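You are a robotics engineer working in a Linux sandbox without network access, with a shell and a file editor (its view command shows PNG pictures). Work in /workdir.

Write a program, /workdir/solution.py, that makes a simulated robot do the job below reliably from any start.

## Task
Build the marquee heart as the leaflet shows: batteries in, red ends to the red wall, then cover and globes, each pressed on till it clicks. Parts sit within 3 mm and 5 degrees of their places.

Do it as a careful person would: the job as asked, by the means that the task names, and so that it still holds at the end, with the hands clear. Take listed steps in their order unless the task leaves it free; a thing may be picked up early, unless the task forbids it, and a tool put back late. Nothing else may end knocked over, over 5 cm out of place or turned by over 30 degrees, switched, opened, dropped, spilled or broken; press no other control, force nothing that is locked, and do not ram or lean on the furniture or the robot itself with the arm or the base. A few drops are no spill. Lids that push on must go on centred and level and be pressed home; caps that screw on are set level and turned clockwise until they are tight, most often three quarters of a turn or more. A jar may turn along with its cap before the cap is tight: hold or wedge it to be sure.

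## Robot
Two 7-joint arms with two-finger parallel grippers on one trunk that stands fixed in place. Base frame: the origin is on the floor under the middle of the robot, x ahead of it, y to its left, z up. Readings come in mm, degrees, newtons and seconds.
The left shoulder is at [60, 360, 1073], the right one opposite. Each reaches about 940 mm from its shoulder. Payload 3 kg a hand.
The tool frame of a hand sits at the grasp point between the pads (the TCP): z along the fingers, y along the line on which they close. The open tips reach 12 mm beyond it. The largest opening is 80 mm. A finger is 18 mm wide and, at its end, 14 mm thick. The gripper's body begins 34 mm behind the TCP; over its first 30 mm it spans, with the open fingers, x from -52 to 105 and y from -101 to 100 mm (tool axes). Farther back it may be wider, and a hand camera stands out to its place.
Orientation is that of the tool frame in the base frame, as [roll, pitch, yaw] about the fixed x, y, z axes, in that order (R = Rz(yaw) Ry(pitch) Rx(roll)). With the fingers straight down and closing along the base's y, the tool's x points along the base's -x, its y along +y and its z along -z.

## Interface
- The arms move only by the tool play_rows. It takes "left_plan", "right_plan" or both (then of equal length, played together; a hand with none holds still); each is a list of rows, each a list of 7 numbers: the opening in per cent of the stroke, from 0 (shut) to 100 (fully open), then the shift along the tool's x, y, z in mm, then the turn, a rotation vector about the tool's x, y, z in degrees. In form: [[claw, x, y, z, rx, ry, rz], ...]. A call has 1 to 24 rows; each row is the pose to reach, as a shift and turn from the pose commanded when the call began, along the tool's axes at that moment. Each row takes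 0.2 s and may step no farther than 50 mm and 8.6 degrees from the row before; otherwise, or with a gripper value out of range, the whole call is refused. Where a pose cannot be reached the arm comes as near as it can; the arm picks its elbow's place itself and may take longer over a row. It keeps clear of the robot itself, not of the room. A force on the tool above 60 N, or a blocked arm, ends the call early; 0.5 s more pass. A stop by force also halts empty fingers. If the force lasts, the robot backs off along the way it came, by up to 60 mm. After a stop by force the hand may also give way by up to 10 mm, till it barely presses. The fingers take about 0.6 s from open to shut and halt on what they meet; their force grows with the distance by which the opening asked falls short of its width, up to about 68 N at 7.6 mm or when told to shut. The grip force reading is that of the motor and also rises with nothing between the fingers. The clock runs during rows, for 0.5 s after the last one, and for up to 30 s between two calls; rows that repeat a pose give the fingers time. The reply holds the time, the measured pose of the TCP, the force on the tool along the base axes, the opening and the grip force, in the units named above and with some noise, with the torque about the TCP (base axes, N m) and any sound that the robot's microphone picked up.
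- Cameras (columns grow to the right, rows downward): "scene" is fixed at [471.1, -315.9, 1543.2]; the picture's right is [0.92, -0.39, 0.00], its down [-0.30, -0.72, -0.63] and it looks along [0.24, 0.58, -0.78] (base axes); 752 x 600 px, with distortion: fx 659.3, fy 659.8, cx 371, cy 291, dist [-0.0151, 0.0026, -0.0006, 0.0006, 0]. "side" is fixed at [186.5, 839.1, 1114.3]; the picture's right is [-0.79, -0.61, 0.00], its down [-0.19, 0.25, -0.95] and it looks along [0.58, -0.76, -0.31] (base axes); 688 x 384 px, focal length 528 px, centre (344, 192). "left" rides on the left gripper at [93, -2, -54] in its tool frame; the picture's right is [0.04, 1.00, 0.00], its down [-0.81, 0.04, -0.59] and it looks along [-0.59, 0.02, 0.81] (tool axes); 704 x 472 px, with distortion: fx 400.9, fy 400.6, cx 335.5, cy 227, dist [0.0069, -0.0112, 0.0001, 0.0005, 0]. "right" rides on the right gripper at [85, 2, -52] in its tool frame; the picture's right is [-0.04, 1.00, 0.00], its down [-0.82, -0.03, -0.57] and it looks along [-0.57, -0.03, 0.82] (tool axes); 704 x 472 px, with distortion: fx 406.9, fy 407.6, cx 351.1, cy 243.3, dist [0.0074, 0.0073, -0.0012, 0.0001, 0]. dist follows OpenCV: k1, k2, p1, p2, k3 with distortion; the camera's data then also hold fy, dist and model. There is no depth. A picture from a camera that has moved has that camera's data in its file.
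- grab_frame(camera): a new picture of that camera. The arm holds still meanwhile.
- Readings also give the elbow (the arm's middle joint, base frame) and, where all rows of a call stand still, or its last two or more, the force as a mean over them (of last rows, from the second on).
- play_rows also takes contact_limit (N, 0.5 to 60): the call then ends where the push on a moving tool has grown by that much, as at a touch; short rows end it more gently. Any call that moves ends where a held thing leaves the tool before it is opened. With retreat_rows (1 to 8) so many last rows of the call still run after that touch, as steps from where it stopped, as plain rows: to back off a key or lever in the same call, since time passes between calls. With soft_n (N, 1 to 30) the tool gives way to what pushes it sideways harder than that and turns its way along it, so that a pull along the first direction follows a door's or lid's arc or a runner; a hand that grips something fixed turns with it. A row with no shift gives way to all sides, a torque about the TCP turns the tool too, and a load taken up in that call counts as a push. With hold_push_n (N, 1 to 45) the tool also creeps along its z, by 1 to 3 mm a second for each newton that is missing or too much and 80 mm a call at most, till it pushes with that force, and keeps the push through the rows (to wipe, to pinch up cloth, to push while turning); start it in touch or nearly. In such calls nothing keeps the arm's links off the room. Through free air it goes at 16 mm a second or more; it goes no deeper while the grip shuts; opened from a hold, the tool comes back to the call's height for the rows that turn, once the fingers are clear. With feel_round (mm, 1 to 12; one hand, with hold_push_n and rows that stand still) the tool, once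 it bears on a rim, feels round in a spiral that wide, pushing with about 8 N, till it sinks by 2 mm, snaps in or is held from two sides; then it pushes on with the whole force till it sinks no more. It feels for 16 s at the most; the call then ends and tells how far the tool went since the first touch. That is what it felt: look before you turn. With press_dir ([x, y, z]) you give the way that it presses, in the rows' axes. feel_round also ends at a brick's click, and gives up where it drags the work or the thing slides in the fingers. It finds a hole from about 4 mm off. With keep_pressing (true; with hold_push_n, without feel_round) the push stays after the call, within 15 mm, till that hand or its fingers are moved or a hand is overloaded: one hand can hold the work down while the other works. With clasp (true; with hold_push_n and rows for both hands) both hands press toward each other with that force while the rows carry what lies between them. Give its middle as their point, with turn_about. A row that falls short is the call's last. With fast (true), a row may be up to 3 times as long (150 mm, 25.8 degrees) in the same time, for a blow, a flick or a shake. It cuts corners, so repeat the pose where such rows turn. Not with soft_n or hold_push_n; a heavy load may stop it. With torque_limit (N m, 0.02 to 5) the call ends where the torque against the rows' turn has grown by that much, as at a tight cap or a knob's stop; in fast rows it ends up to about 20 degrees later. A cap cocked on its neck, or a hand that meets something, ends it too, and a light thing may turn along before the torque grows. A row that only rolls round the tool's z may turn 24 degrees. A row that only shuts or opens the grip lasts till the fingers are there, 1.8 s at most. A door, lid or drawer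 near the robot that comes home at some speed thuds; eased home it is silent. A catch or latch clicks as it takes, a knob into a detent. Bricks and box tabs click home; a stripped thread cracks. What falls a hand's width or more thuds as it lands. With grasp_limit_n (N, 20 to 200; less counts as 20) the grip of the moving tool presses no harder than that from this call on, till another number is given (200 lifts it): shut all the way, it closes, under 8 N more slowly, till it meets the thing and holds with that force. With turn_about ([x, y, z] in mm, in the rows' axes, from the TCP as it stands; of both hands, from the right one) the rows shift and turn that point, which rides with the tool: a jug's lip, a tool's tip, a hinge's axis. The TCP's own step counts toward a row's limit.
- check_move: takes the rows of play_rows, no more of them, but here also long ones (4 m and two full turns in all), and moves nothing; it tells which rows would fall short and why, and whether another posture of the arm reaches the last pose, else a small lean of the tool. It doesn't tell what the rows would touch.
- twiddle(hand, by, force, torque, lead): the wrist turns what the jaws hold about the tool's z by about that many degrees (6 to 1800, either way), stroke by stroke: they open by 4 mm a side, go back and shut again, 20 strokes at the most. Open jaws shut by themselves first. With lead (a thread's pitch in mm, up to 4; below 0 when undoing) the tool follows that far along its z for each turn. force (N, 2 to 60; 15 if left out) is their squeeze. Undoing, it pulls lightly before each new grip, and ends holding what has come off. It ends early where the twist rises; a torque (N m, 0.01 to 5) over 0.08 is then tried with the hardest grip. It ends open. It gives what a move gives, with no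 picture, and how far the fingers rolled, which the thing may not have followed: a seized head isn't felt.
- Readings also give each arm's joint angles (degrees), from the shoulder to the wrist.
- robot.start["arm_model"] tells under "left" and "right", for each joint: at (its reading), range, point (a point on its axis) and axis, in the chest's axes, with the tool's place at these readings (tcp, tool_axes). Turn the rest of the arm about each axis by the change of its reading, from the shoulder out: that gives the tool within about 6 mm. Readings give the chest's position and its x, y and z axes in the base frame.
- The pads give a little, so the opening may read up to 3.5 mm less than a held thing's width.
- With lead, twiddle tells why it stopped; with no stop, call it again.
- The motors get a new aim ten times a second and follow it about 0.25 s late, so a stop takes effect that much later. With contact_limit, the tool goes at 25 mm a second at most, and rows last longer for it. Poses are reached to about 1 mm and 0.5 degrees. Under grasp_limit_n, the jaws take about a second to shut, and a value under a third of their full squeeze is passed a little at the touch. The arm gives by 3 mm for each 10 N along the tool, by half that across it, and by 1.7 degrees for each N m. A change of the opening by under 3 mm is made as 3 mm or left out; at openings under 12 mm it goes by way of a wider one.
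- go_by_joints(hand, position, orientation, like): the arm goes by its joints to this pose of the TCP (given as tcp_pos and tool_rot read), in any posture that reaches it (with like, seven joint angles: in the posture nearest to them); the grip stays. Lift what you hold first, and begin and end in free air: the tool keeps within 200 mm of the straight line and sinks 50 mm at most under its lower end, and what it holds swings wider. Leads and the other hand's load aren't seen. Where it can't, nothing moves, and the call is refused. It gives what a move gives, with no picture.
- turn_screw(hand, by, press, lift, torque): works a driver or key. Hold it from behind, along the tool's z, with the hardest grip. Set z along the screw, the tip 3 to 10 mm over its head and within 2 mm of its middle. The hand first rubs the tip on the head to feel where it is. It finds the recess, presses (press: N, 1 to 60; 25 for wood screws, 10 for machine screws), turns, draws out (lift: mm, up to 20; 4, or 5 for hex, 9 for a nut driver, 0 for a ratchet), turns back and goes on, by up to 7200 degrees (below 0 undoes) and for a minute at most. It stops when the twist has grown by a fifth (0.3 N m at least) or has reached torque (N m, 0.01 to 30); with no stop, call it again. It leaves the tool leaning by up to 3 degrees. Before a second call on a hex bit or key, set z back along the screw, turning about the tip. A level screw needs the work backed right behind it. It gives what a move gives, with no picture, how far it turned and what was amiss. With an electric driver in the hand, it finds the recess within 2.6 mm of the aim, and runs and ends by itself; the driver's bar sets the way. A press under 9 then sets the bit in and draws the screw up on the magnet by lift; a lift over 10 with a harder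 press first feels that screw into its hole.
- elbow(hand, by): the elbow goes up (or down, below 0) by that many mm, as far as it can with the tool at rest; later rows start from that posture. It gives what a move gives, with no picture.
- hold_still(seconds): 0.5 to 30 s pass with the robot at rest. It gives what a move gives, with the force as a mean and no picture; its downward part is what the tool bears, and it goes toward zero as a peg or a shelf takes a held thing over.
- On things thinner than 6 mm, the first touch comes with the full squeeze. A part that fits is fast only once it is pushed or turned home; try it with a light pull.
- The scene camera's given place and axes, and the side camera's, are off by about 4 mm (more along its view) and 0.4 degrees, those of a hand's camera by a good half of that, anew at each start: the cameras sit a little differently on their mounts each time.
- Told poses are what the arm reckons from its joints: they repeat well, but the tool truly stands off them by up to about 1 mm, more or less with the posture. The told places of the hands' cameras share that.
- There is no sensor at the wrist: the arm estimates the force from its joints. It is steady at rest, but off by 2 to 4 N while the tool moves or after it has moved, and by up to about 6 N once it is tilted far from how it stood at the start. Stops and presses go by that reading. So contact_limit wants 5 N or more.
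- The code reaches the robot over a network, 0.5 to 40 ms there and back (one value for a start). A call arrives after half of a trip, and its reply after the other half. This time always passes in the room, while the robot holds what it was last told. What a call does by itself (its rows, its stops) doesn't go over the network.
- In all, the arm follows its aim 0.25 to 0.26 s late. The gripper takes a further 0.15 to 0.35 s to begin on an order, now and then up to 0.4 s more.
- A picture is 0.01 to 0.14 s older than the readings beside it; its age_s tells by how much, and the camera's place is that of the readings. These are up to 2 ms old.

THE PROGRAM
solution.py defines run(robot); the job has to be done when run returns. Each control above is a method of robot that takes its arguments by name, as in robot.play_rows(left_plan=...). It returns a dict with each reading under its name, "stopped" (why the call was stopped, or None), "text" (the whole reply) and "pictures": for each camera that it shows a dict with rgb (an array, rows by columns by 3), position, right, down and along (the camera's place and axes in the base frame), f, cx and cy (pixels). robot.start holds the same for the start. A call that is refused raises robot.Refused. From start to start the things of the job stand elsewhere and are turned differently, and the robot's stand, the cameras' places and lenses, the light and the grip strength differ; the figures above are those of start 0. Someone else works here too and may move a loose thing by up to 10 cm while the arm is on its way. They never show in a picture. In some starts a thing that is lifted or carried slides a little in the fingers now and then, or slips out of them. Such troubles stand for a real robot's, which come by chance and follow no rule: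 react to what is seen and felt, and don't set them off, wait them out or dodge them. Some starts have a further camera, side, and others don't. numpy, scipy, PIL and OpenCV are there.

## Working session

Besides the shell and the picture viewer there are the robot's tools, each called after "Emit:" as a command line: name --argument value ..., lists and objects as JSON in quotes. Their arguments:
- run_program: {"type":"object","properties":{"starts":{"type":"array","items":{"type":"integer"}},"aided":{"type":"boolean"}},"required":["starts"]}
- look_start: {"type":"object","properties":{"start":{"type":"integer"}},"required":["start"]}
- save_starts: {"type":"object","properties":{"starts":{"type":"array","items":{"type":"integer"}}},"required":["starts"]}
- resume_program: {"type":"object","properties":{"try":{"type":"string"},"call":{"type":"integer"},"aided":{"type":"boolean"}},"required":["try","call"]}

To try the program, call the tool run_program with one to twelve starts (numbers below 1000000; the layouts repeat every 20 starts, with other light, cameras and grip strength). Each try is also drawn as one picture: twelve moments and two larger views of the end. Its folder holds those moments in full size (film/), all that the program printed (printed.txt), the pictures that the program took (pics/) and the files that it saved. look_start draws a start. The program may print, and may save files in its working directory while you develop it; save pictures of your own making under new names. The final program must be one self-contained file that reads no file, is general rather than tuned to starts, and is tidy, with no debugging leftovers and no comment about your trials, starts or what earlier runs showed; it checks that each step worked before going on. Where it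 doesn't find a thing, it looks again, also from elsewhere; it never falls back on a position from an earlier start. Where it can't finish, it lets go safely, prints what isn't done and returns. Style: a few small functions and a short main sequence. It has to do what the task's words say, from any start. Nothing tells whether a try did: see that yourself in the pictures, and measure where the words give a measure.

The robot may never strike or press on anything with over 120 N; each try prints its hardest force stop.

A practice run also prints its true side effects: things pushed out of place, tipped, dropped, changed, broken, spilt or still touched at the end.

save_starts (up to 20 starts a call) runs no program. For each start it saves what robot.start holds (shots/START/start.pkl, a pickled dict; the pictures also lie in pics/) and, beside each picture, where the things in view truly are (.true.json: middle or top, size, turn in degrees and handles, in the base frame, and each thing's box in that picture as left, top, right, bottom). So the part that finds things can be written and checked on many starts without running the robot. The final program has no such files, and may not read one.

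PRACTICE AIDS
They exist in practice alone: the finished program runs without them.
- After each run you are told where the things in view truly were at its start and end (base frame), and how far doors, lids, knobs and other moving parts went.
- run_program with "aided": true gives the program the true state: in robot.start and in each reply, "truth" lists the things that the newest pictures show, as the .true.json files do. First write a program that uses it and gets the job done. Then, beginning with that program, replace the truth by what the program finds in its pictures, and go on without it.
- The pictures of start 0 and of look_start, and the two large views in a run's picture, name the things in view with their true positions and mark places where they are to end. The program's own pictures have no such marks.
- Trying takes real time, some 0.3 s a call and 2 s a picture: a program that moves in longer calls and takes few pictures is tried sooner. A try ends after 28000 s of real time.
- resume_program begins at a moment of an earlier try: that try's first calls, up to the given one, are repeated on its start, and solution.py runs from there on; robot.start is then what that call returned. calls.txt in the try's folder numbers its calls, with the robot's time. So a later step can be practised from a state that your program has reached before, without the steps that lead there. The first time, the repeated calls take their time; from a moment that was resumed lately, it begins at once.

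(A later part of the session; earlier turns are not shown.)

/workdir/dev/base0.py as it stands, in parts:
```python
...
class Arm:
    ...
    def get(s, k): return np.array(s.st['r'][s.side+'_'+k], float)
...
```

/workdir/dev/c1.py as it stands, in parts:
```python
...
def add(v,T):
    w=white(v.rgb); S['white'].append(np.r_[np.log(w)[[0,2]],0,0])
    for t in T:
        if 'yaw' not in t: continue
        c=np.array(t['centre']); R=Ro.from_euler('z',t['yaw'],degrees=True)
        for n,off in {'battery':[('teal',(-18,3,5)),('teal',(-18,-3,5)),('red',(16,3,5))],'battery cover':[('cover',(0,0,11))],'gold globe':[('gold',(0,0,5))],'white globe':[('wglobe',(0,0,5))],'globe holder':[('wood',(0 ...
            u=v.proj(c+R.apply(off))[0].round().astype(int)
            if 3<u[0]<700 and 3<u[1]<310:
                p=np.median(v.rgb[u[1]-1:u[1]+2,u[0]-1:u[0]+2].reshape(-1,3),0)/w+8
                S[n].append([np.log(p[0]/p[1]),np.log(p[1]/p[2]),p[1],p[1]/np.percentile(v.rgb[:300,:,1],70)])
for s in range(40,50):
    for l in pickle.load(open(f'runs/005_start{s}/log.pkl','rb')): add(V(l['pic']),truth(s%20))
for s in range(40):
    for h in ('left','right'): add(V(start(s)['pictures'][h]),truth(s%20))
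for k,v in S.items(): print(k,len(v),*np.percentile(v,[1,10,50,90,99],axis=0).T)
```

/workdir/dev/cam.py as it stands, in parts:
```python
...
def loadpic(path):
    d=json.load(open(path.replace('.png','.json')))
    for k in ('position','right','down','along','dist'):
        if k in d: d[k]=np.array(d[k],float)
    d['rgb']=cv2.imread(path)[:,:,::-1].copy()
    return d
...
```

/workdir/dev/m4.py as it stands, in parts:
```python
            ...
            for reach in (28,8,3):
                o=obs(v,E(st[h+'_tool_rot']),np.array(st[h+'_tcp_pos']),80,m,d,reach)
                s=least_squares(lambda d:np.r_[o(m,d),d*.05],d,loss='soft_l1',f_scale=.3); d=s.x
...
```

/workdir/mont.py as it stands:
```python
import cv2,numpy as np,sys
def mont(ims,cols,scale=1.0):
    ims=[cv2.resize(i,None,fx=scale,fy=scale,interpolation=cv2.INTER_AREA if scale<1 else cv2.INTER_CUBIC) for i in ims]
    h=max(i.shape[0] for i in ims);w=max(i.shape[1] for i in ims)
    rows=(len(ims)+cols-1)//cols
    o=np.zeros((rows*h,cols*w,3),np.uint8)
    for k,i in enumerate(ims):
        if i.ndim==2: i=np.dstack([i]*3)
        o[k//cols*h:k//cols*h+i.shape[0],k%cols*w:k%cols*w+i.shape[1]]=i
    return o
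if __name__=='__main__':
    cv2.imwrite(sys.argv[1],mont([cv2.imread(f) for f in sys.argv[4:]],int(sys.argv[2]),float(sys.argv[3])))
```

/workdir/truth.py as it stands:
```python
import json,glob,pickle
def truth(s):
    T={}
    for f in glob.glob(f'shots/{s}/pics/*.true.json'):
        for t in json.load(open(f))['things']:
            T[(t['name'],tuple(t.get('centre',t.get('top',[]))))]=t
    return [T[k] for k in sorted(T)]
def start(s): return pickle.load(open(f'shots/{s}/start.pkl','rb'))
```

View /workdir/tmp/a.png

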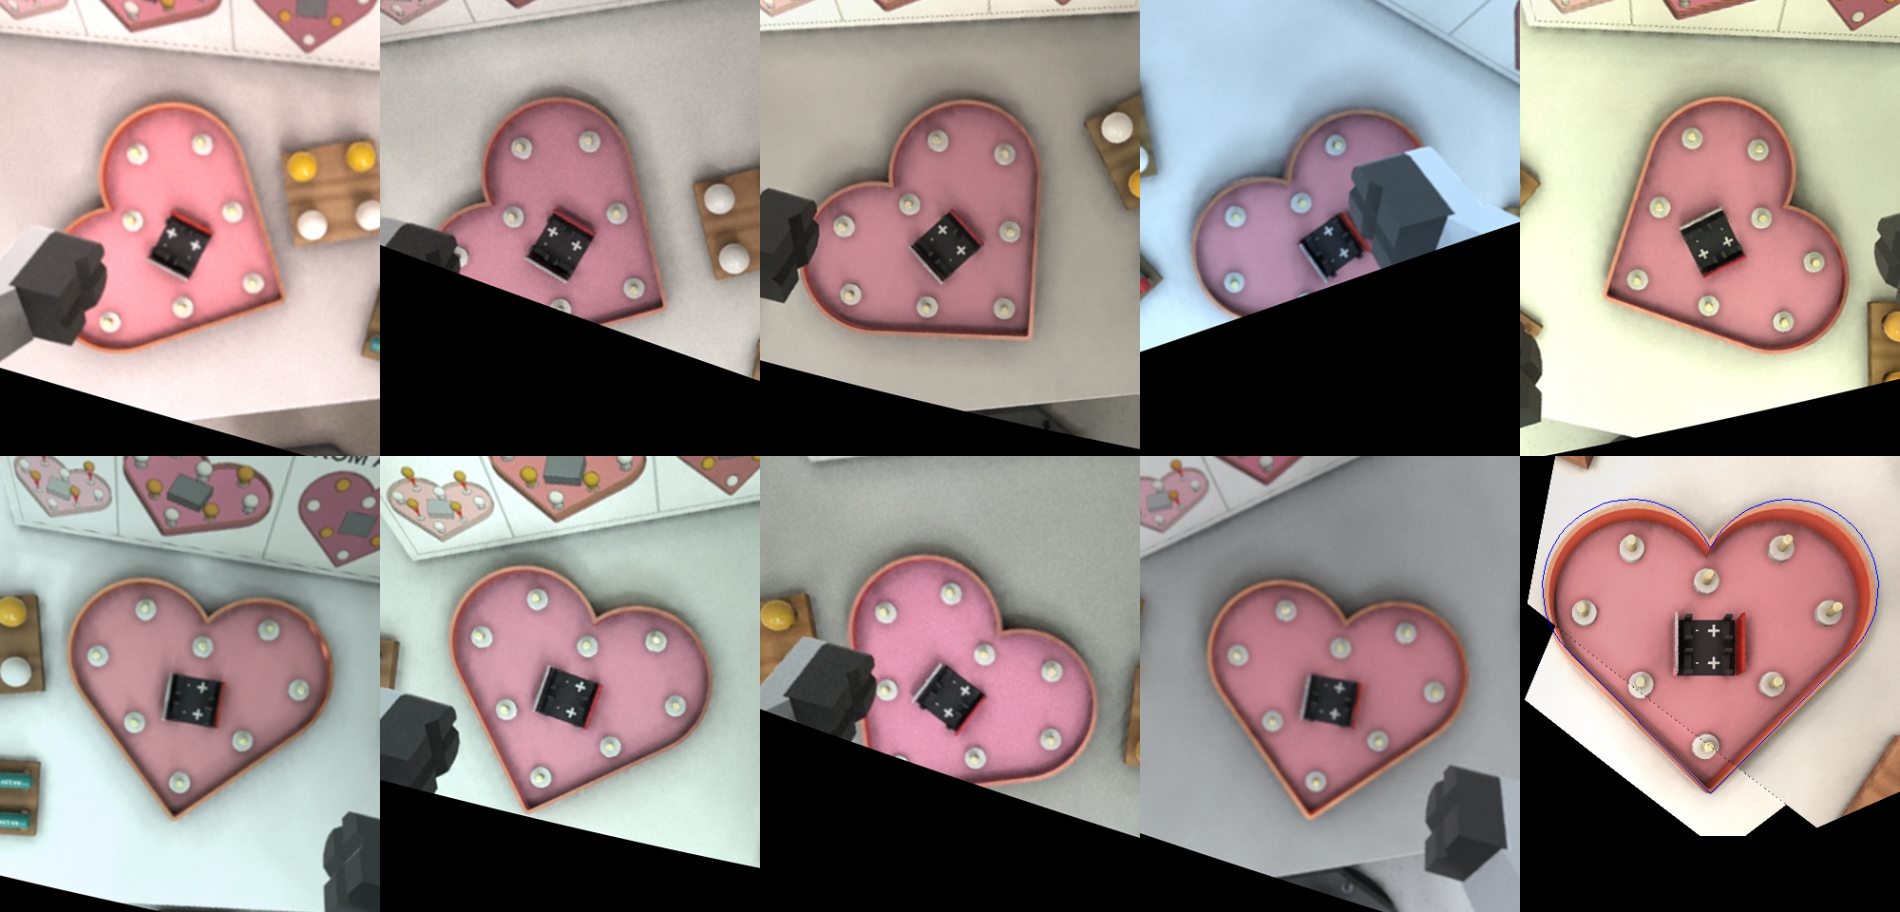

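```bash
cd /workdir; mkdir -p src; cat > src/10_shapes.py <<'E'
"""Builds the marquee heart: two batteries, their cover, four white and four gold globes.

Lengths are in mm and angles in degrees; a frame is a 4 x 4 matrix. The hand cameras find each
thing by its colour and then fit its outline to the edges in the picture.
"""
from collections import namedtuple
from dataclasses import dataclass
from itertools import product

import cv2
import numpy as np
from numpy.linalg import inv, norm
from scipy.ndimage import gaussian_filter1d
from scipy.spatial.transform import Rotation


class Miss(Exception):
    """A step did not work out; it may be tried again."""


# ---------------------------------------------------------------- frames and shapes

def frame_at(place=(0, 0, 0), yaw=0, pitch=0, roll=0):
    frame = np.eye(4)
    frame[:3, :3] = Rotation.from_euler("xyz", [roll, pitch, yaw], degrees=True).as_matrix()
    frame[:3, 3] = place
    return frame


def hand_at(place, heading, lean):
    """A tool frame with its fingers down and its camera toward the heading, raised by the lean."""
    return frame_at(place, heading, -lean, 180)


def moved(frame, shift, turn=(0, 0, 0)):
    """The frame shifted, and turned about its own origin, in the base's axes."""
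    result = frame.copy()
    result[:3, :3] = Rotation.from_rotvec(turn, degrees=True).as_matrix() @ frame[:3, :3]
    result[:3, 3] += shift
    return result


def raised(frame, height):
    return moved(frame, (0, 0, height))


def carry(frame, points):
    return np.asarray(points, float) @ frame[:3, :3].T + frame[:3, 3]


def bearing(vector):
    return np.degrees(np.arctan2(vector[1], vector[0]))


def wrapped(angle, middle=0):
    return (angle - middle + 180) % 360 + middle - 180


def turn_between(start, end):
    return Rotation.from_matrix(start[:3, :3].T @ end[:3, :3]).as_rotvec(degrees=True)


def ring(radius, count=40):
    angles = np.linspace(0, 2 * np.pi, count, endpoint=False)
    return radius * np.c_[np.cos(angles), np.sin(angles), 0 * angles]


def lathe(*profile):
    return np.vstack([ring(radius) + (0, 0, z) for radius, z in profile])


def block(xs, ys, zs):
    return np.array(list(product(xs, ys, zs)), float)


# The kit at its nominal size; the cameras measure its true scale. The heart's frame lies on the
# table under its middle, with y toward the notch. A battery's x points to its red end. A globe's
# origin is the middle of its ball, with the neck along -z.
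FLOOR, DISC_TOP, PEG_TOP, RIM_TOP = 11.3, 14.7, 24.1, 25.5
BALL, NECK, GLOBE_IN_HOLDER, BATTERY_ON_REST = 14.15, 24.0, 29.6, 14.3
COVER_HALF = np.array([31.42, 27.46, 11.08])
BAYS = np.array([(0, 17.0, 22.1), (0, -10.4, 22.1)])
COVER_SEAT = np.array([0, 3.3, FLOOR + COVER_HALF[2]])
SOCKETS = np.array([(0, -80, 0), (54.9, -27.95, 0), (102.45, 31.9, 0), (62.6, 85.85, 0),
                    (0, 58.5, 0), (-62.6, 85.85, 0), (-102.45, 31.9, 0), (-54.9, -27.95, 0)])
LOBE = [(62 + 68 * np.cos(a), 46 + 68 * np.sin(a), 0) for a in np.radians(range(-44, 156, 8))]
HEART_OUTLINE = np.vstack([[(0, -115, 0)], LOBE, np.array(LOBE)[::-1] * (-1, 1, 1)])

# A solid is a convex cloud of points. Its edge tells how light, redness and yellowness change
# across its outline: one row for a change of known sign, several for any change.
Solid = namedtuple("Solid", "points edge")
TO_LIGHT, TO_PINK, FROM_YELLOW = [(1, 0, 0)], [(0, 1, 0)], [(0, 0.3, -1)]
ANY_EDGE, HUE_EDGE = np.eye(3), np.diag([0.25, 1, 0.7])
GLOBE = [lathe(*[(BALL * np.cos(a), BALL * np.sin(a)) for a in np.radians(range(-90, 91, 9))]),
         lathe((8, -11.5), (8, -NECK))]
SOLIDS = {
    "battery": [Solid(lathe((6.83, -23.85), (6.83, 22.5))[:, ::-1], HUE_EDGE)],
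    "cover": [Solid(block((-1, 1), (-1, 1), [1]) * COVER_HALF, ANY_EDGE),
              Solid(block((-1, 1), (-1, 1), (-1, 1)) * COVER_HALF, 0.8 * ANY_EDGE)],
    "white": [Solid(points, ANY_EDGE) for points in GLOBE],
    "gold": [Solid(points, ANY_EDGE) for points in GLOBE],
    "heart": [Solid(lathe((3.8, DISC_TOP), (3.8, PEG_TOP - 0.7), (3.1, PEG_TOP)) + socket, FROM_YELLOW)
              for socket in SOCKETS]
    + [Solid(lathe((10.33, FLOOR), (10.33, DISC_TOP)) + socket, TO_PINK) for socket in SOCKETS],
}


def fingers(opening):
    """The two fingers as convex clouds in the tool frame."""
    finger = np.vstack([block((-9.5, 9.5), (-1, 14.5), [11.5]), block((-11, 11), (-1, 19), [-6]),
                        block((-12, 12), (12, 32), [-30])]) + (0, opening / 2, 0)
    return [finger, finger * (1, -1, 1)]


@dataclass(eq=False)
class Thing:
    kind: str
    frame: np.ndarray
    scale: float
    match: float = 0.0

    @property
    def place(self):
        return self.frame[:3, 3]

    def at(self, points):
        return carry(self.frame, self.scale * np.asarray(points, float))

    def clouds(self):
        return [self.at(solid.points) for solid in SOLIDS[self.kind]]

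    def put(self, frame):
        return Thing(self.kind, frame, self.scale, self.match)


E
cat > src/20_view.py <<'E'
# ---------------------------------------------------------------- pictures

def sample(image, pixels, outside=0):
    flat = np.asarray(pixels, np.float32).reshape(-1, 2)
    rows = np.resize(flat, (len(flat) // 1000 + 1, 1000, 2))
    values = cv2.remap(image, rows, None, cv2.INTER_LINEAR, borderValue=outside)
    return values.reshape(-1, *image.shape[2:])[:len(flat)].reshape(pixels.shape[:-1] + image.shape[2:])


def colour_cast(rgb):
    """The commonest tint in a picture of the grey room."""
    pixels = rgb[::4, ::4].reshape(-1, 3) + 1.0
    pixels = pixels[(pixels.max(1) < 250) & (pixels.min(1) > 40)]
    tints = np.log(pixels / pixels[:, 1:2])
    cast = np.median(tints, 0)
    for _ in range(3):
        cast = np.median(tints[np.argsort(norm(tints - cast, axis=1))[:len(tints) // 2]], 0)
    return np.exp(cast)


class View:
    """A picture from a hand camera, freed of its colour cast, with the camera's geometry."""

    def __init__(self, picture, shift, cast, hidden):
        axes = np.array([picture["right"], picture["down"], picture["along"]]).T
        self.axes = Rotation.from_matrix(axes).as_matrix()
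        self.place = np.array(picture["position"]) + shift
        self.focal = np.array([picture["f"], picture.get("fy", picture["f"])])
        self.centre = np.array([picture["cx"], picture["cy"]])
        self.lens = picture.get("dist", np.zeros(5))
        self.size = np.array(picture["rgb"].shape[1::-1])
        rgb = np.minimum(picture["rgb"] / cast, 255 / cast.max()).astype(np.float32)
        r, g, b = cv2.split(cv2.GaussianBlur(rgb, (0, 0), 0.7) + 8)
        self.colour = cv2.merge([(r + g + b) / 3, r - g, g - b])
        self.light, self.red, self.yellow = g, np.log(r / g), np.log(g / b)
        self.free = np.ones(g.shape, np.float32)
        for cloud in hidden:
            cv2.fillConvexPoly(self.free, cv2.convexHull(self.project(cloud).astype(np.int32)), 0)
        self.free = cv2.erode(self.free, np.ones((7, 7)), borderValue=0)

    def project(self, points):
        local = (points - self.place) @ self.axes
        x, y = np.moveaxis(np.clip(local[..., :2] / np.maximum(local[..., 2:], 1), -4, 4), -1, 0)
        k1, k2, p1, p2, k3 = self.lens
        r2 = np.minimum(x * x + y * y, 2.5)
        gain = 1 + r2 * (k1 + r2 * (k2 + r2 * k3)) + 2 * (p1 * y + p2 * x)
        return np.stack([x * gain + p2 * r2, y * gain + p1 * r2], -1) * self.focal + self.centre

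    def shows(self, points):
        return sample(self.free, self.project(points)) > 0.5

    def mask(self, name):
        red, yellow = self.red, self.yellow
        return {"pink": (red > 0.17) & (red - 0.7 * yellow > 0.17),
                "red": red > 0.62,
                "teal": red < -0.22,
                "gold": (yellow > 0.45) & (yellow > 1.8 * red),
                "wood": (red > 0.1) & (yellow > 0.17),
                "white": (abs(red) < 0.13) & (abs(yellow) < 0.16)}[name].astype(np.float32)

    def share(self, name, points):
        """How many of the points show this colour, of those that can be seen."""
        seen = self.shows(points)
        return (sample(self.mask(name), self.project(points)) * seen).sum(-1) / np.maximum(seen.sum(-1), 1)

    def grid(self, height, cell):
        """Points on a level plane under the camera."""
        span = np.arange(-1, 1, cell / (1.3 * (self.place[2] - height))) * 1.3 * (self.place[2] - height)
        middle = self.place + self.axes[:, 2] * (height - self.place[2]) / min(self.axes[2, 2], -0.6)
        xs = middle[0] + span
        return np.stack(np.meshgrid(xs[(xs > 330) & (xs < 1030)], middle[1] + span, height), -1)[:, :, 0]


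# ---------------------------------------------------------------- fitting outlines to edges

def outline(view, cloud):
    """Points along the outline of a convex cloud, with their pixels and outward normals."""
    pixels = view.project(cloud)
    first = cv2.convexHull(pixels.astype(np.float32), returnPoints=False)[:, 0]
    second = np.roll(first, -1)
    sides = pixels[second] - pixels[first]
    lengths = norm(sides, axis=1) + 1e-9
    ends = np.cumsum(lengths)
    along = np.linspace(0, ends[-1], int(np.clip(ends[-1] / 3, 24, 400)), endpoint=False)
    side = np.searchsorted(ends, along)
    back = ((ends[side] - along) / lengths[side])[:, None]
    points = cloud[first[side]] * back + cloud[second[side]] * (1 - back)
    return points, view.project(points), sides[side, ::-1] * (1, -1) / lengths[side, None]


def covered(pixels, edge_pixels, normals):
    return (pixels @ normals.T - (edge_pixels * normals).sum(1)).max(1) < 2


def nearest_edges(view, pixels, normals, edge, reach):
    """How far along each normal the best edge lies, and how strong it is."""
    steps = np.arange(-np.ceil(reach) - 2, np.ceil(reach) + 2.1, 0.5)
    lines = np.clip(pixels[:, None] + steps[:, None] * normals[:, None], 0, view.size - 1)
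    slope = 2 * gaussian_filter1d(sample(view.colour, lines) @ np.transpose(edge), 1.6, axis=1, order=1)
    slope = slope[..., 0] if len(edge) == 1 else norm(slope, axis=2)
    before, here, after, steps = slope[:, 3:-5], slope[:, 4:-4], slope[:, 5:-3], steps[4:-4]
    peaks = np.where((here >= before) & (here >= after), np.maximum(here, 0), 0)
    best = np.arange(len(pixels)), (np.sqrt(peaks) / (1 + (steps / reach) ** 2)).argmax(1)
    bend = np.minimum(before[best] + after[best] - 2 * here[best], -1e-6)
    return steps[best[1]] + np.clip((before[best] - after[best]) / bend, -1, 1) / 4, peaks[best]


def edge_samples(view, thing, solids, hidden, reach):
    """For each visible outline point: the point, its normal, the edge's pixel and its strength."""
    outlines = [outline(view, thing.at(solid.points)) for solid in solids]
    screens = [outline(view, cloud) for cloud in hidden]
    rows = [np.zeros((0, 8))]
    for i, (points, pixels, normals) in enumerate(outlines):
        seen = view.shows(points)
        others = [outlines[j] for j, solid in enumerate(solids)
                  if j < i or (j > i and solid.edge is solids[i].edge)]
        for other in others + screens if seen.any() else []:
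            seen &= ~covered(pixels, *other[1:])
        if seen.any():
            points, pixels, normals = points[seen], pixels[seen], normals[seen]
            offsets, strengths = nearest_edges(view, pixels, normals, solids[i].edge, reach)
            rows.append(np.c_[points, normals, pixels + offsets[:, None] * normals, strengths])
    return np.vstack(rows)


def fit(views, guess, slack, reach=5.0, hidden=(), solids=None):
    """Moves the guess till its outline lies on edges; match is the share of it that does.

    slack: how far the guess may be off along and about the base's x, y and z, and in scale.
    """
    def changed(change):
        return Thing(guess.kind, moved(guess.frame, change[:3], change[3:6]), guess.scale * (1 + change[6]))

    def misses(change):
        return np.concatenate([((view.project(changed(change).at(points)) - rows[:, 5:7]) * rows[:, 3:5]).sum(1)
                               for view, points, rows in zip(views, local, found)])

    change, stiffness = np.zeros(7), np.diag(1 / np.maximum(slack, 1e-5) ** 2)
    pixels_per_mm = views[0].focal[0] / norm(guess.place - views[0].place)
    for window in np.geomspace(max(reach * pixels_per_mm, 3), 2.5, 5):
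        thing = changed(change)
        found = [edge_samples(view, thing, solids or SOLIDS[guess.kind], hidden, window) for view in views]
        local = [carry(inv(thing.frame), rows[:, :3]) / thing.scale for rows in found]
        strengths = np.concatenate([rows[:, 7] for rows in found])
        if len(strengths) < 12:
            return Thing(guess.kind, guess.frame, guess.scale)
        start, errors = change, misses(change)
        slopes = np.array([misses(change + step) - errors for step in 1e-4 * np.eye(7)]).T / 1e-4
        for width in np.geomspace(window, window / 5, 6):
            left = errors + slopes @ (change - start)
            weighted = slopes.T * (np.clip(strengths / 4, 0, 1) ** 2 / (1 + (left / width) ** 2) ** 2)
            change = change - np.linalg.solve(weighted @ slopes + stiffness, weighted @ left + stiffness @ change)
    thing = changed(change)
    thing.match = np.mean((abs(misses(change)) < 1.2) & (strengths > 1.5))
    return thing


def camera_shift(view, tool, opening):
    """How far the camera sits off its told place (tool axes), from where it sees the dark pads."""
    pad = block((-9.2, 9.2), (0, 9.5), (-5, 9.55)) + (0, opening / 2, 0)
    inner = block((-11, 11), (-opening / 2 - 2, opening / 2 + 2), (-7, 13))
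    back = block((-12, -6), (-opening, opening), (-9, -4))
    pads = fit([view], Thing("pads", tool, 1), (3, 3, 3, 0, 0, 0, 0), 7, [carry(tool, inner), carry(tool, back)],
               [Solid(pad, TO_LIGHT), Solid(pad * (1, -1, 1), TO_LIGHT)])
    return tool[:3, :3].T @ (tool[:3, 3] - pads.place), pads.match


E
cat > src/30_find.py <<'E'
# ---------------------------------------------------------------- finding things

ON_TABLE = (10, 10, 0.7, 0, 0, 10, 0)


def peaks(score, least, spacing, count=12):
    top = (score >= cv2.dilate(score, np.ones((spacing, spacing)))) & (score > least)
    chosen = []
    for index in sorted(map(tuple, np.argwhere(top)), key=lambda index: -score[index]):
        if len(chosen) < count and all(norm(np.subtract(index, other)) > spacing / 2 for other in chosen):
            chosen.append(index)
    return chosen


def search(view, mask, shape, height, cell, yaws, least):
    """Frames at which a level shape is filled by the mask and its surroundings are not."""
    grid = view.grid(height, cell)
    top = sample((2 * mask - 1) * view.free, view.project(grid))
    half = int(norm(shape, axis=1).max() / cell) + 6
    scores = []
    for yaw in yaws:
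        inner = np.zeros((2 * half + 1, 2 * half + 1), np.float32)
        cv2.fillPoly(inner, [np.rint(carry(frame_at(yaw=yaw), shape)[:, :2] / cell + half).astype(np.int32)], 1)
        outer = cv2.dilate(inner, cv2.getStructuringElement(cv2.MORPH_ELLIPSE, (11, 11))) - inner
        kernel = 0.6 * inner / inner.sum() - 0.4 * outer / outer.sum()
        scores.append(cv2.filter2D(top, -1, kernel, borderType=cv2.BORDER_CONSTANT))
    best = np.argmax(scores, 0)
    return [frame_at(grid[index], yaws[best[index]]) for index in peaks(np.max(scores, 0), least, half)]


def rectangle(half_x, half_y):
    return np.array([(1, 1, 0), (-1, 1, 0), (-1, -1, 0), (1, -1, 0)]) * (half_x, half_y, 0)


def find_heart(view, table, scale, height_slack):
    frames = search(view, view.mask("pink"), scale * HEART_OUTLINE, table + RIM_TOP, 4, range(0, 360, 6), 0.4)
    hearts = [fit([view], Thing("heart", moved(frame, (0, 0, -RIM_TOP), (0, 0, turn)), scale),
                  (15, 15, height_slack, 0, 0, 8, 0), 14) for frame in frames[:2] for turn in (-4, 0, 4)]
    hearts = [heart for heart in hearts if heart.match > 0.5 and view.shows(heart.at(SOCKETS)).sum() > 4]
    return max(hearts, key=lambda heart: heart.match, default=None)


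def find_batteries(view, heart):
    found = []
    height = heart.at((0, 0, BATTERY_ON_REST))[2]
    for frame in search(view, view.mask("teal"), rectangle(16, 6.5), height, 1.5, range(0, 180, 10), 0.3):
        ends = [frame @ frame_at(yaw=yaw) @ frame_at((7, 0, 0)) for yaw in (0, 180)]
        reds = [view.share("red", carry(end, ring(4) + (16, 0, 0))) for end in ends]
        if max(reds) > 0.3:
            found.append(fit([view], Thing("battery", ends[np.argmax(reds)], heart.scale), ON_TABLE, 3))
    return found


def find_covers(view, heart):
    small = cv2.resize(np.minimum(view.light, 255).astype(np.uint8), None, fx=0.25, fy=0.25)
    width = int(28 * view.focal[0] / (view.place[2] - heart.place[2])) | 1
    table = cv2.morphologyEx(cv2.medianBlur(small, 9), cv2.MORPH_CLOSE, np.ones((width, width)))
    shade = view.light / cv2.resize(table, tuple(view.size))
    shape, height = heart.scale * rectangle(*COVER_HALF[:2]), heart.at(1.5 * COVER_HALF)[2]
    found = []
    for limit in (0.68, 0.84):
        mask = view.mask("white") * ((shade > 0.33) & (shade < limit))
        for frame, yaw in product(search(view, mask, shape, height, 2.5, range(0, 180, 10), 0.5)[:4], (0, 90)):
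            frame = moved(frame, (0, 0, -heart.scale * COVER_HALF[2] / 2), (0, 0, yaw))
            found.append(fit([view], Thing("cover", frame, heart.scale), ON_TABLE, 8))
    return found


def ball_rim(view, centres, radius, count=20):
    """Points round balls, as the camera sees them."""
    rays = centres - view.place
    across = np.cross(rays, view.axes[:, 1])
    upward = np.cross(rays, across)
    axes = np.stack([across, upward], -2)
    return centres[..., None, :] + ring(radius, count)[:, :2] @ (axes / norm(axes, axis=-1, keepdims=True))


def globe_colour(view, centre):
    inside = np.vstack([ball_rim(view, centre, radius) for radius in (4, 8, 11)])
    return next((name for name in ("gold", "white") if view.share(name, inside) > 0.7), None)


def find_globes(view, heart):
    grid = view.grid(heart.at((0, 0, GLOBE_IN_HOLDER))[2], 2)
    likely = sample(np.maximum(view.mask("gold"), view.mask("white")) * view.free, view.project(grid)) > 0.5
    inner, outer = (view.project(ball_rim(view, grid[likely], heart.scale * BALL + step)) for step in (-2.5, 2))
    step = norm(sample(view.colour, inner) - sample(view.colour, outer), axis=-1)
    score = np.zeros(likely.shape, np.float32)
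    score[likely] = (np.sqrt(np.clip(step / 50, 0, 1)) * sample(view.free, outer)).mean(1)
    found = []
    for index in peaks(score, 0.5, 11, 30):
        colour = globe_colour(view, grid[index])
        if colour:
            found.append(fit([view], Thing(colour, frame_at(grid[index]), heart.scale),
                             (10, 10, 8, 0, 0, 0, 0), 3, solids=SOLIDS[colour][:1]))
    return found


E
cat > dev/t1.py <<'E'
import sys,glob,pickle,time; sys.path.insert(0,'.')
exec(''.join(open(f).read() for f in sorted(glob.glob('src/[123]*.py'))))
from truth import truth,start
from mont import mont
np.set_printoptions(precision=1,suppress=True,linewidth=170)
def draw(v,rgb,things,k=1):
    im=cv2.resize(rgb[:,:,::-1],None,fx=k,fy=k,interpolation=cv2.INTER_CUBIC)
    e=cv2.resize((v.free-cv2.erode(v.free,np.ones((3,3)))),None,fx=k,fy=k)>.7; im[e]=(0,255,255)
    for t in things:
        for c in t.clouds():
            for p in outline(v,c)[1]: cv2.circle(im,tuple(np.rint((p+.5)*k-.5).astype(int)),0 if k==1 else 1,(255,0,0) if t.match>.5 else (0,0,255),-1)
        cv2.putText(im,f'{t.kind[:2]}{t.match:.2f}',tuple((v.project(t.place)*k).astype(int)),0,.45,(0,90,0),1)
    return im
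if __name__=='__main__':
  if sys.argv[1]=='pads':
    D=[]
    for s in range(40):
        st=start(s)
        for h in ('left','right'):
            p=st['pictures'][h]; r=st[h+'_tool_rot']; tool=frame_at(st[h+'_tcp_pos'],r[2],r[1],r[0])
            d,m=camera_shift(View(p,0,colour_cast(p['rgb']),[]),tool,80); D.append([*d,m])
    D=np.array(D); np.set_printoptions(precision=2); print(D.mean(0),D.std(0),np.sort(D[:,3])[:10])
    for s in range(40,50):
        L=pickle.load(open(f'runs/005_start{s}/log.pkl','rb'))
        for h in ('left','right'):
            D=[]
            for l in L:
                if l['side']!=h: continue
                tool=np.eye(4);tool[:3,:3]=l['rot'];tool[:3,3]=l['pos']
                d,m=camera_shift(View(l['pic'],0,np.ones(3),[]),tool,l['w']); D.append([*d,m])
            print(s,h,np.median(D,0),np.ptp(D,axis=0))
  else:
    ims=[]
    for s in map(int,sys.argv[1:]):
        L=pickle.load(open(f'runs/005_start{s}/log.pkl','rb')); T=truth(s%20)+truth(s%20+20)+[t for l in L for t in l['truth']]
        H=[t for t in T if t['name']=='marquee heart'][0]; sc=H['size'][0]/265
        heart=Thing('heart',frame_at(np.array(H['centre'])-[0,0,12.75*sc],H['yaw']),sc); cal={}
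        for l in L:
            tool=np.eye(4);tool[:3,:3]=l['rot'];tool[:3,3]=l['pos']; p=l['pic']
            if l['side'] not in cal:
                c=colour_cast(p['rgb']); cal[l['side']]=c,camera_shift(View(p,0,c,[]),tool,l['w'])[0]
            c,d=cal[l['side']]; v=View(p,tool[:3,:3]@d,c,[carry(tool,f) for f in fingers(l['w'])])
            t0=time.time(); h=find_heart(v,740,1.02,25); t1=time.time()
            F=([h] if h else [])+find_batteries(v,heart)+find_covers(v,heart); t2=time.time(); F+=find_globes(v,heart); t3=time.time()
            out=[]
            for t in F:
                n={'heart':'marquee heart','cover':'battery cover','white':'white globe','gold':'gold globe'}.get(t.kind,t.kind)
                e=min(norm(t.place[:2]-x['centre'][:2]) for x in T if x['name']==n)
                if (e>8 and t.match>.45) or (e<=8 and (t.match<.7 and t.kind!='cover')): out.append(f'{t.kind}:{t.match:.2f}/{e:.0f}')
            for x in {tuple(x['centre'][:2]):x for x in truth(s%20)}.values():
                k={'marquee heart':'heart','battery cover':'cover','white globe':'white','gold globe':'gold','battery':'battery'}.get(x['name'])
                if k and v.shows(ring(x['size'][0]/2)+x['centre']).all() and not any(t.kind==k and t.match>.6 and norm(t.place[:2]-x['centre'][:2])<15 for t in F): out.append('MISSED '+k)
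            print(s,l['tag'],f'{t1-t0:.1f} {t2-t1:.1f} {t3-t2:.1f}',*out)
            ims.append(draw(v,p['rgb'],F))
    cv2.imwrite('tmp/a.png',mont(ims[:9],3,.9))
E
python3 dev/t1.py pads; python3 dev/t1.py 48 45
```

```text
[-0.07  0.28  0.06  0.89] [1.8  1.44 2.09 0.06] [0.67 0.75 0.76 0.78 0.78 0.79 0.79 0.79 0.8  0.8 ]
40 left [ 0.98  1.48 -1.56  0.88] [0.59 0.35 0.51 0.09]
40 right [ 1.24 -2.29 -4.29  0.79] [0.22 0.54 0.38 0.14]
41 left [0.87 1.09 0.88 0.96] [0.5  0.2  0.26 0.02]
41 right [ 1.5   0.79 -0.51  0.84] [0.52 0.2  0.67 0.17]
42 left [ 2.36  2.9  -7.48  0.82] [5.34 3.54 5.31 0.41]
42 right [-3.1   1.16 -2.48  0.83] [0.43 0.27 0.32 0.07]
43 left [ 0.63  0.01 -1.24  0.88] [0.72 0.23 0.49 0.08]
43 right [-0.4   0.03  1.94  0.95] [0.08 0.8  0.36 0.01]
44 left [ 0.1  -0.81 -0.53  0.77] [0.36 0.69 0.36 0.1 ]
44 right [-2.01  1.07  2.64  0.87] [0.29 0.44 0.4  0.03]
45 left [0.71 1.39 0.3  0.95] [0.27 0.79 0.58 0.13]
45 right [ 0.51  2.54 -5.11  0.84] [0.46 0.25 0.3  0.18]
46 left [ 1.76 -0.76 -0.94  0.8 ] [0.5  0.36 0.27 0.02]
46 right [-3.77 -3.29  0.58  0.79] [0.31 0.37 0.74 0.05]
47 left [ 0.13  0.15 -0.96  0.86] [0.28 0.4  0.68 0.12]
47 right [-3.97 -0.54  1.96  0.89] [0.29 0.55 0.3  0.08]
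48 left [-0.55  0.63 -2.28  0.87] [0.48 0.28 0.4  0.05]
48 right [ 2.36 -0.1  -0.57  0.94] [0.36 0.55 0.28 0.1 ]
49 left [-0.12  1.88 -1.72  0.9 ] [0.79 0.4  0.4  0.13]
49 right [ 4.67  1.05 -3.93  0.91] [0.29 0.46 0.49 0.06]
48 survey 0.3 0.7 0.6 cover:0.47/340 cover:0.46/350 white:0.62/151 white:0.58/140 white:0.63/30 MISSED cover
48 survey 0.2 0.6 0.5 cover:0.46/159 cover:0.46/167 white:0.53/161 white:0.48/171 white:0.62/257 white:0.46/30 white:0.47/461 white:0.54/151 white:0.54/290 white:0.52/429 white:0.48/457 white:0.46/130 white:0.50/92 MISSED cover
48 far 0.2 0.6 0.4 white:0.54/143 white:0.54/231 white:0.50/299 white:0.54/312 white:0.50/160 white:0.62/279 white:0.50/280
48 heart 0.2 0.3 0.1 white:0.49/171 white:0.48/65 white:0.49/148 gold:0.49/9
48 globe holder 0.1 0.1 0.1 white:0.46/73 white:0.47/33 white:0.51/135
48 battery rest 0.1 0.2 0.1
48 far 0.3 0.6 0.5 white:0.56/276 white:0.46/150 white:0.56/232 white:0.52/53 MISSED battery MISSED cover
48 battery cover 0.1 0.2 0.1 white:0.64/114 MISSED cover
48 heart 0.2 0.2 0.2 white:0.52/169 white:0.56/177
48 globe holder 0.1 0.2 0.1 MISSED cover
45 survey 0.3 0.6 0.5 white:0.55/207 white:0.53/193
45 survey 0.2 0.6 0.4 white:0.61/196 white:0.64/202 white:0.57/220 white:0.54/236 white:0.54/286
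45 far 0.2 0.6 0.3 cover:0.50/21 cover:0.57/16 white:0.67/356 white:0.48/216 white:0.54/220 white:0.50/298 white:0.54/292 white:0.46/198 white:0.50/249 white:0.46/215 MISSED cover
45 battery rest 0.1 0.2 0.1
45 globe holder 0.1 0.1 0.1 gold:0.48/139
45 heart 0.2 0.2 0.1 white:0.45/6 gold:0.48/5 MISSED gold MISSED white
45 far 0.3 0.6 0.4 cover:0.48/14 white:0.59/357 white:0.48/221 white:0.54/290 white:0.46/295 white:0.52/216 white:0.58/246 white:0.62/204
45 battery cover 0.1 0.2 0.1
45 globe holder 0.1 0.1 0.1
45 heart 0.2 0.2 0.1 white:0.49/221
```

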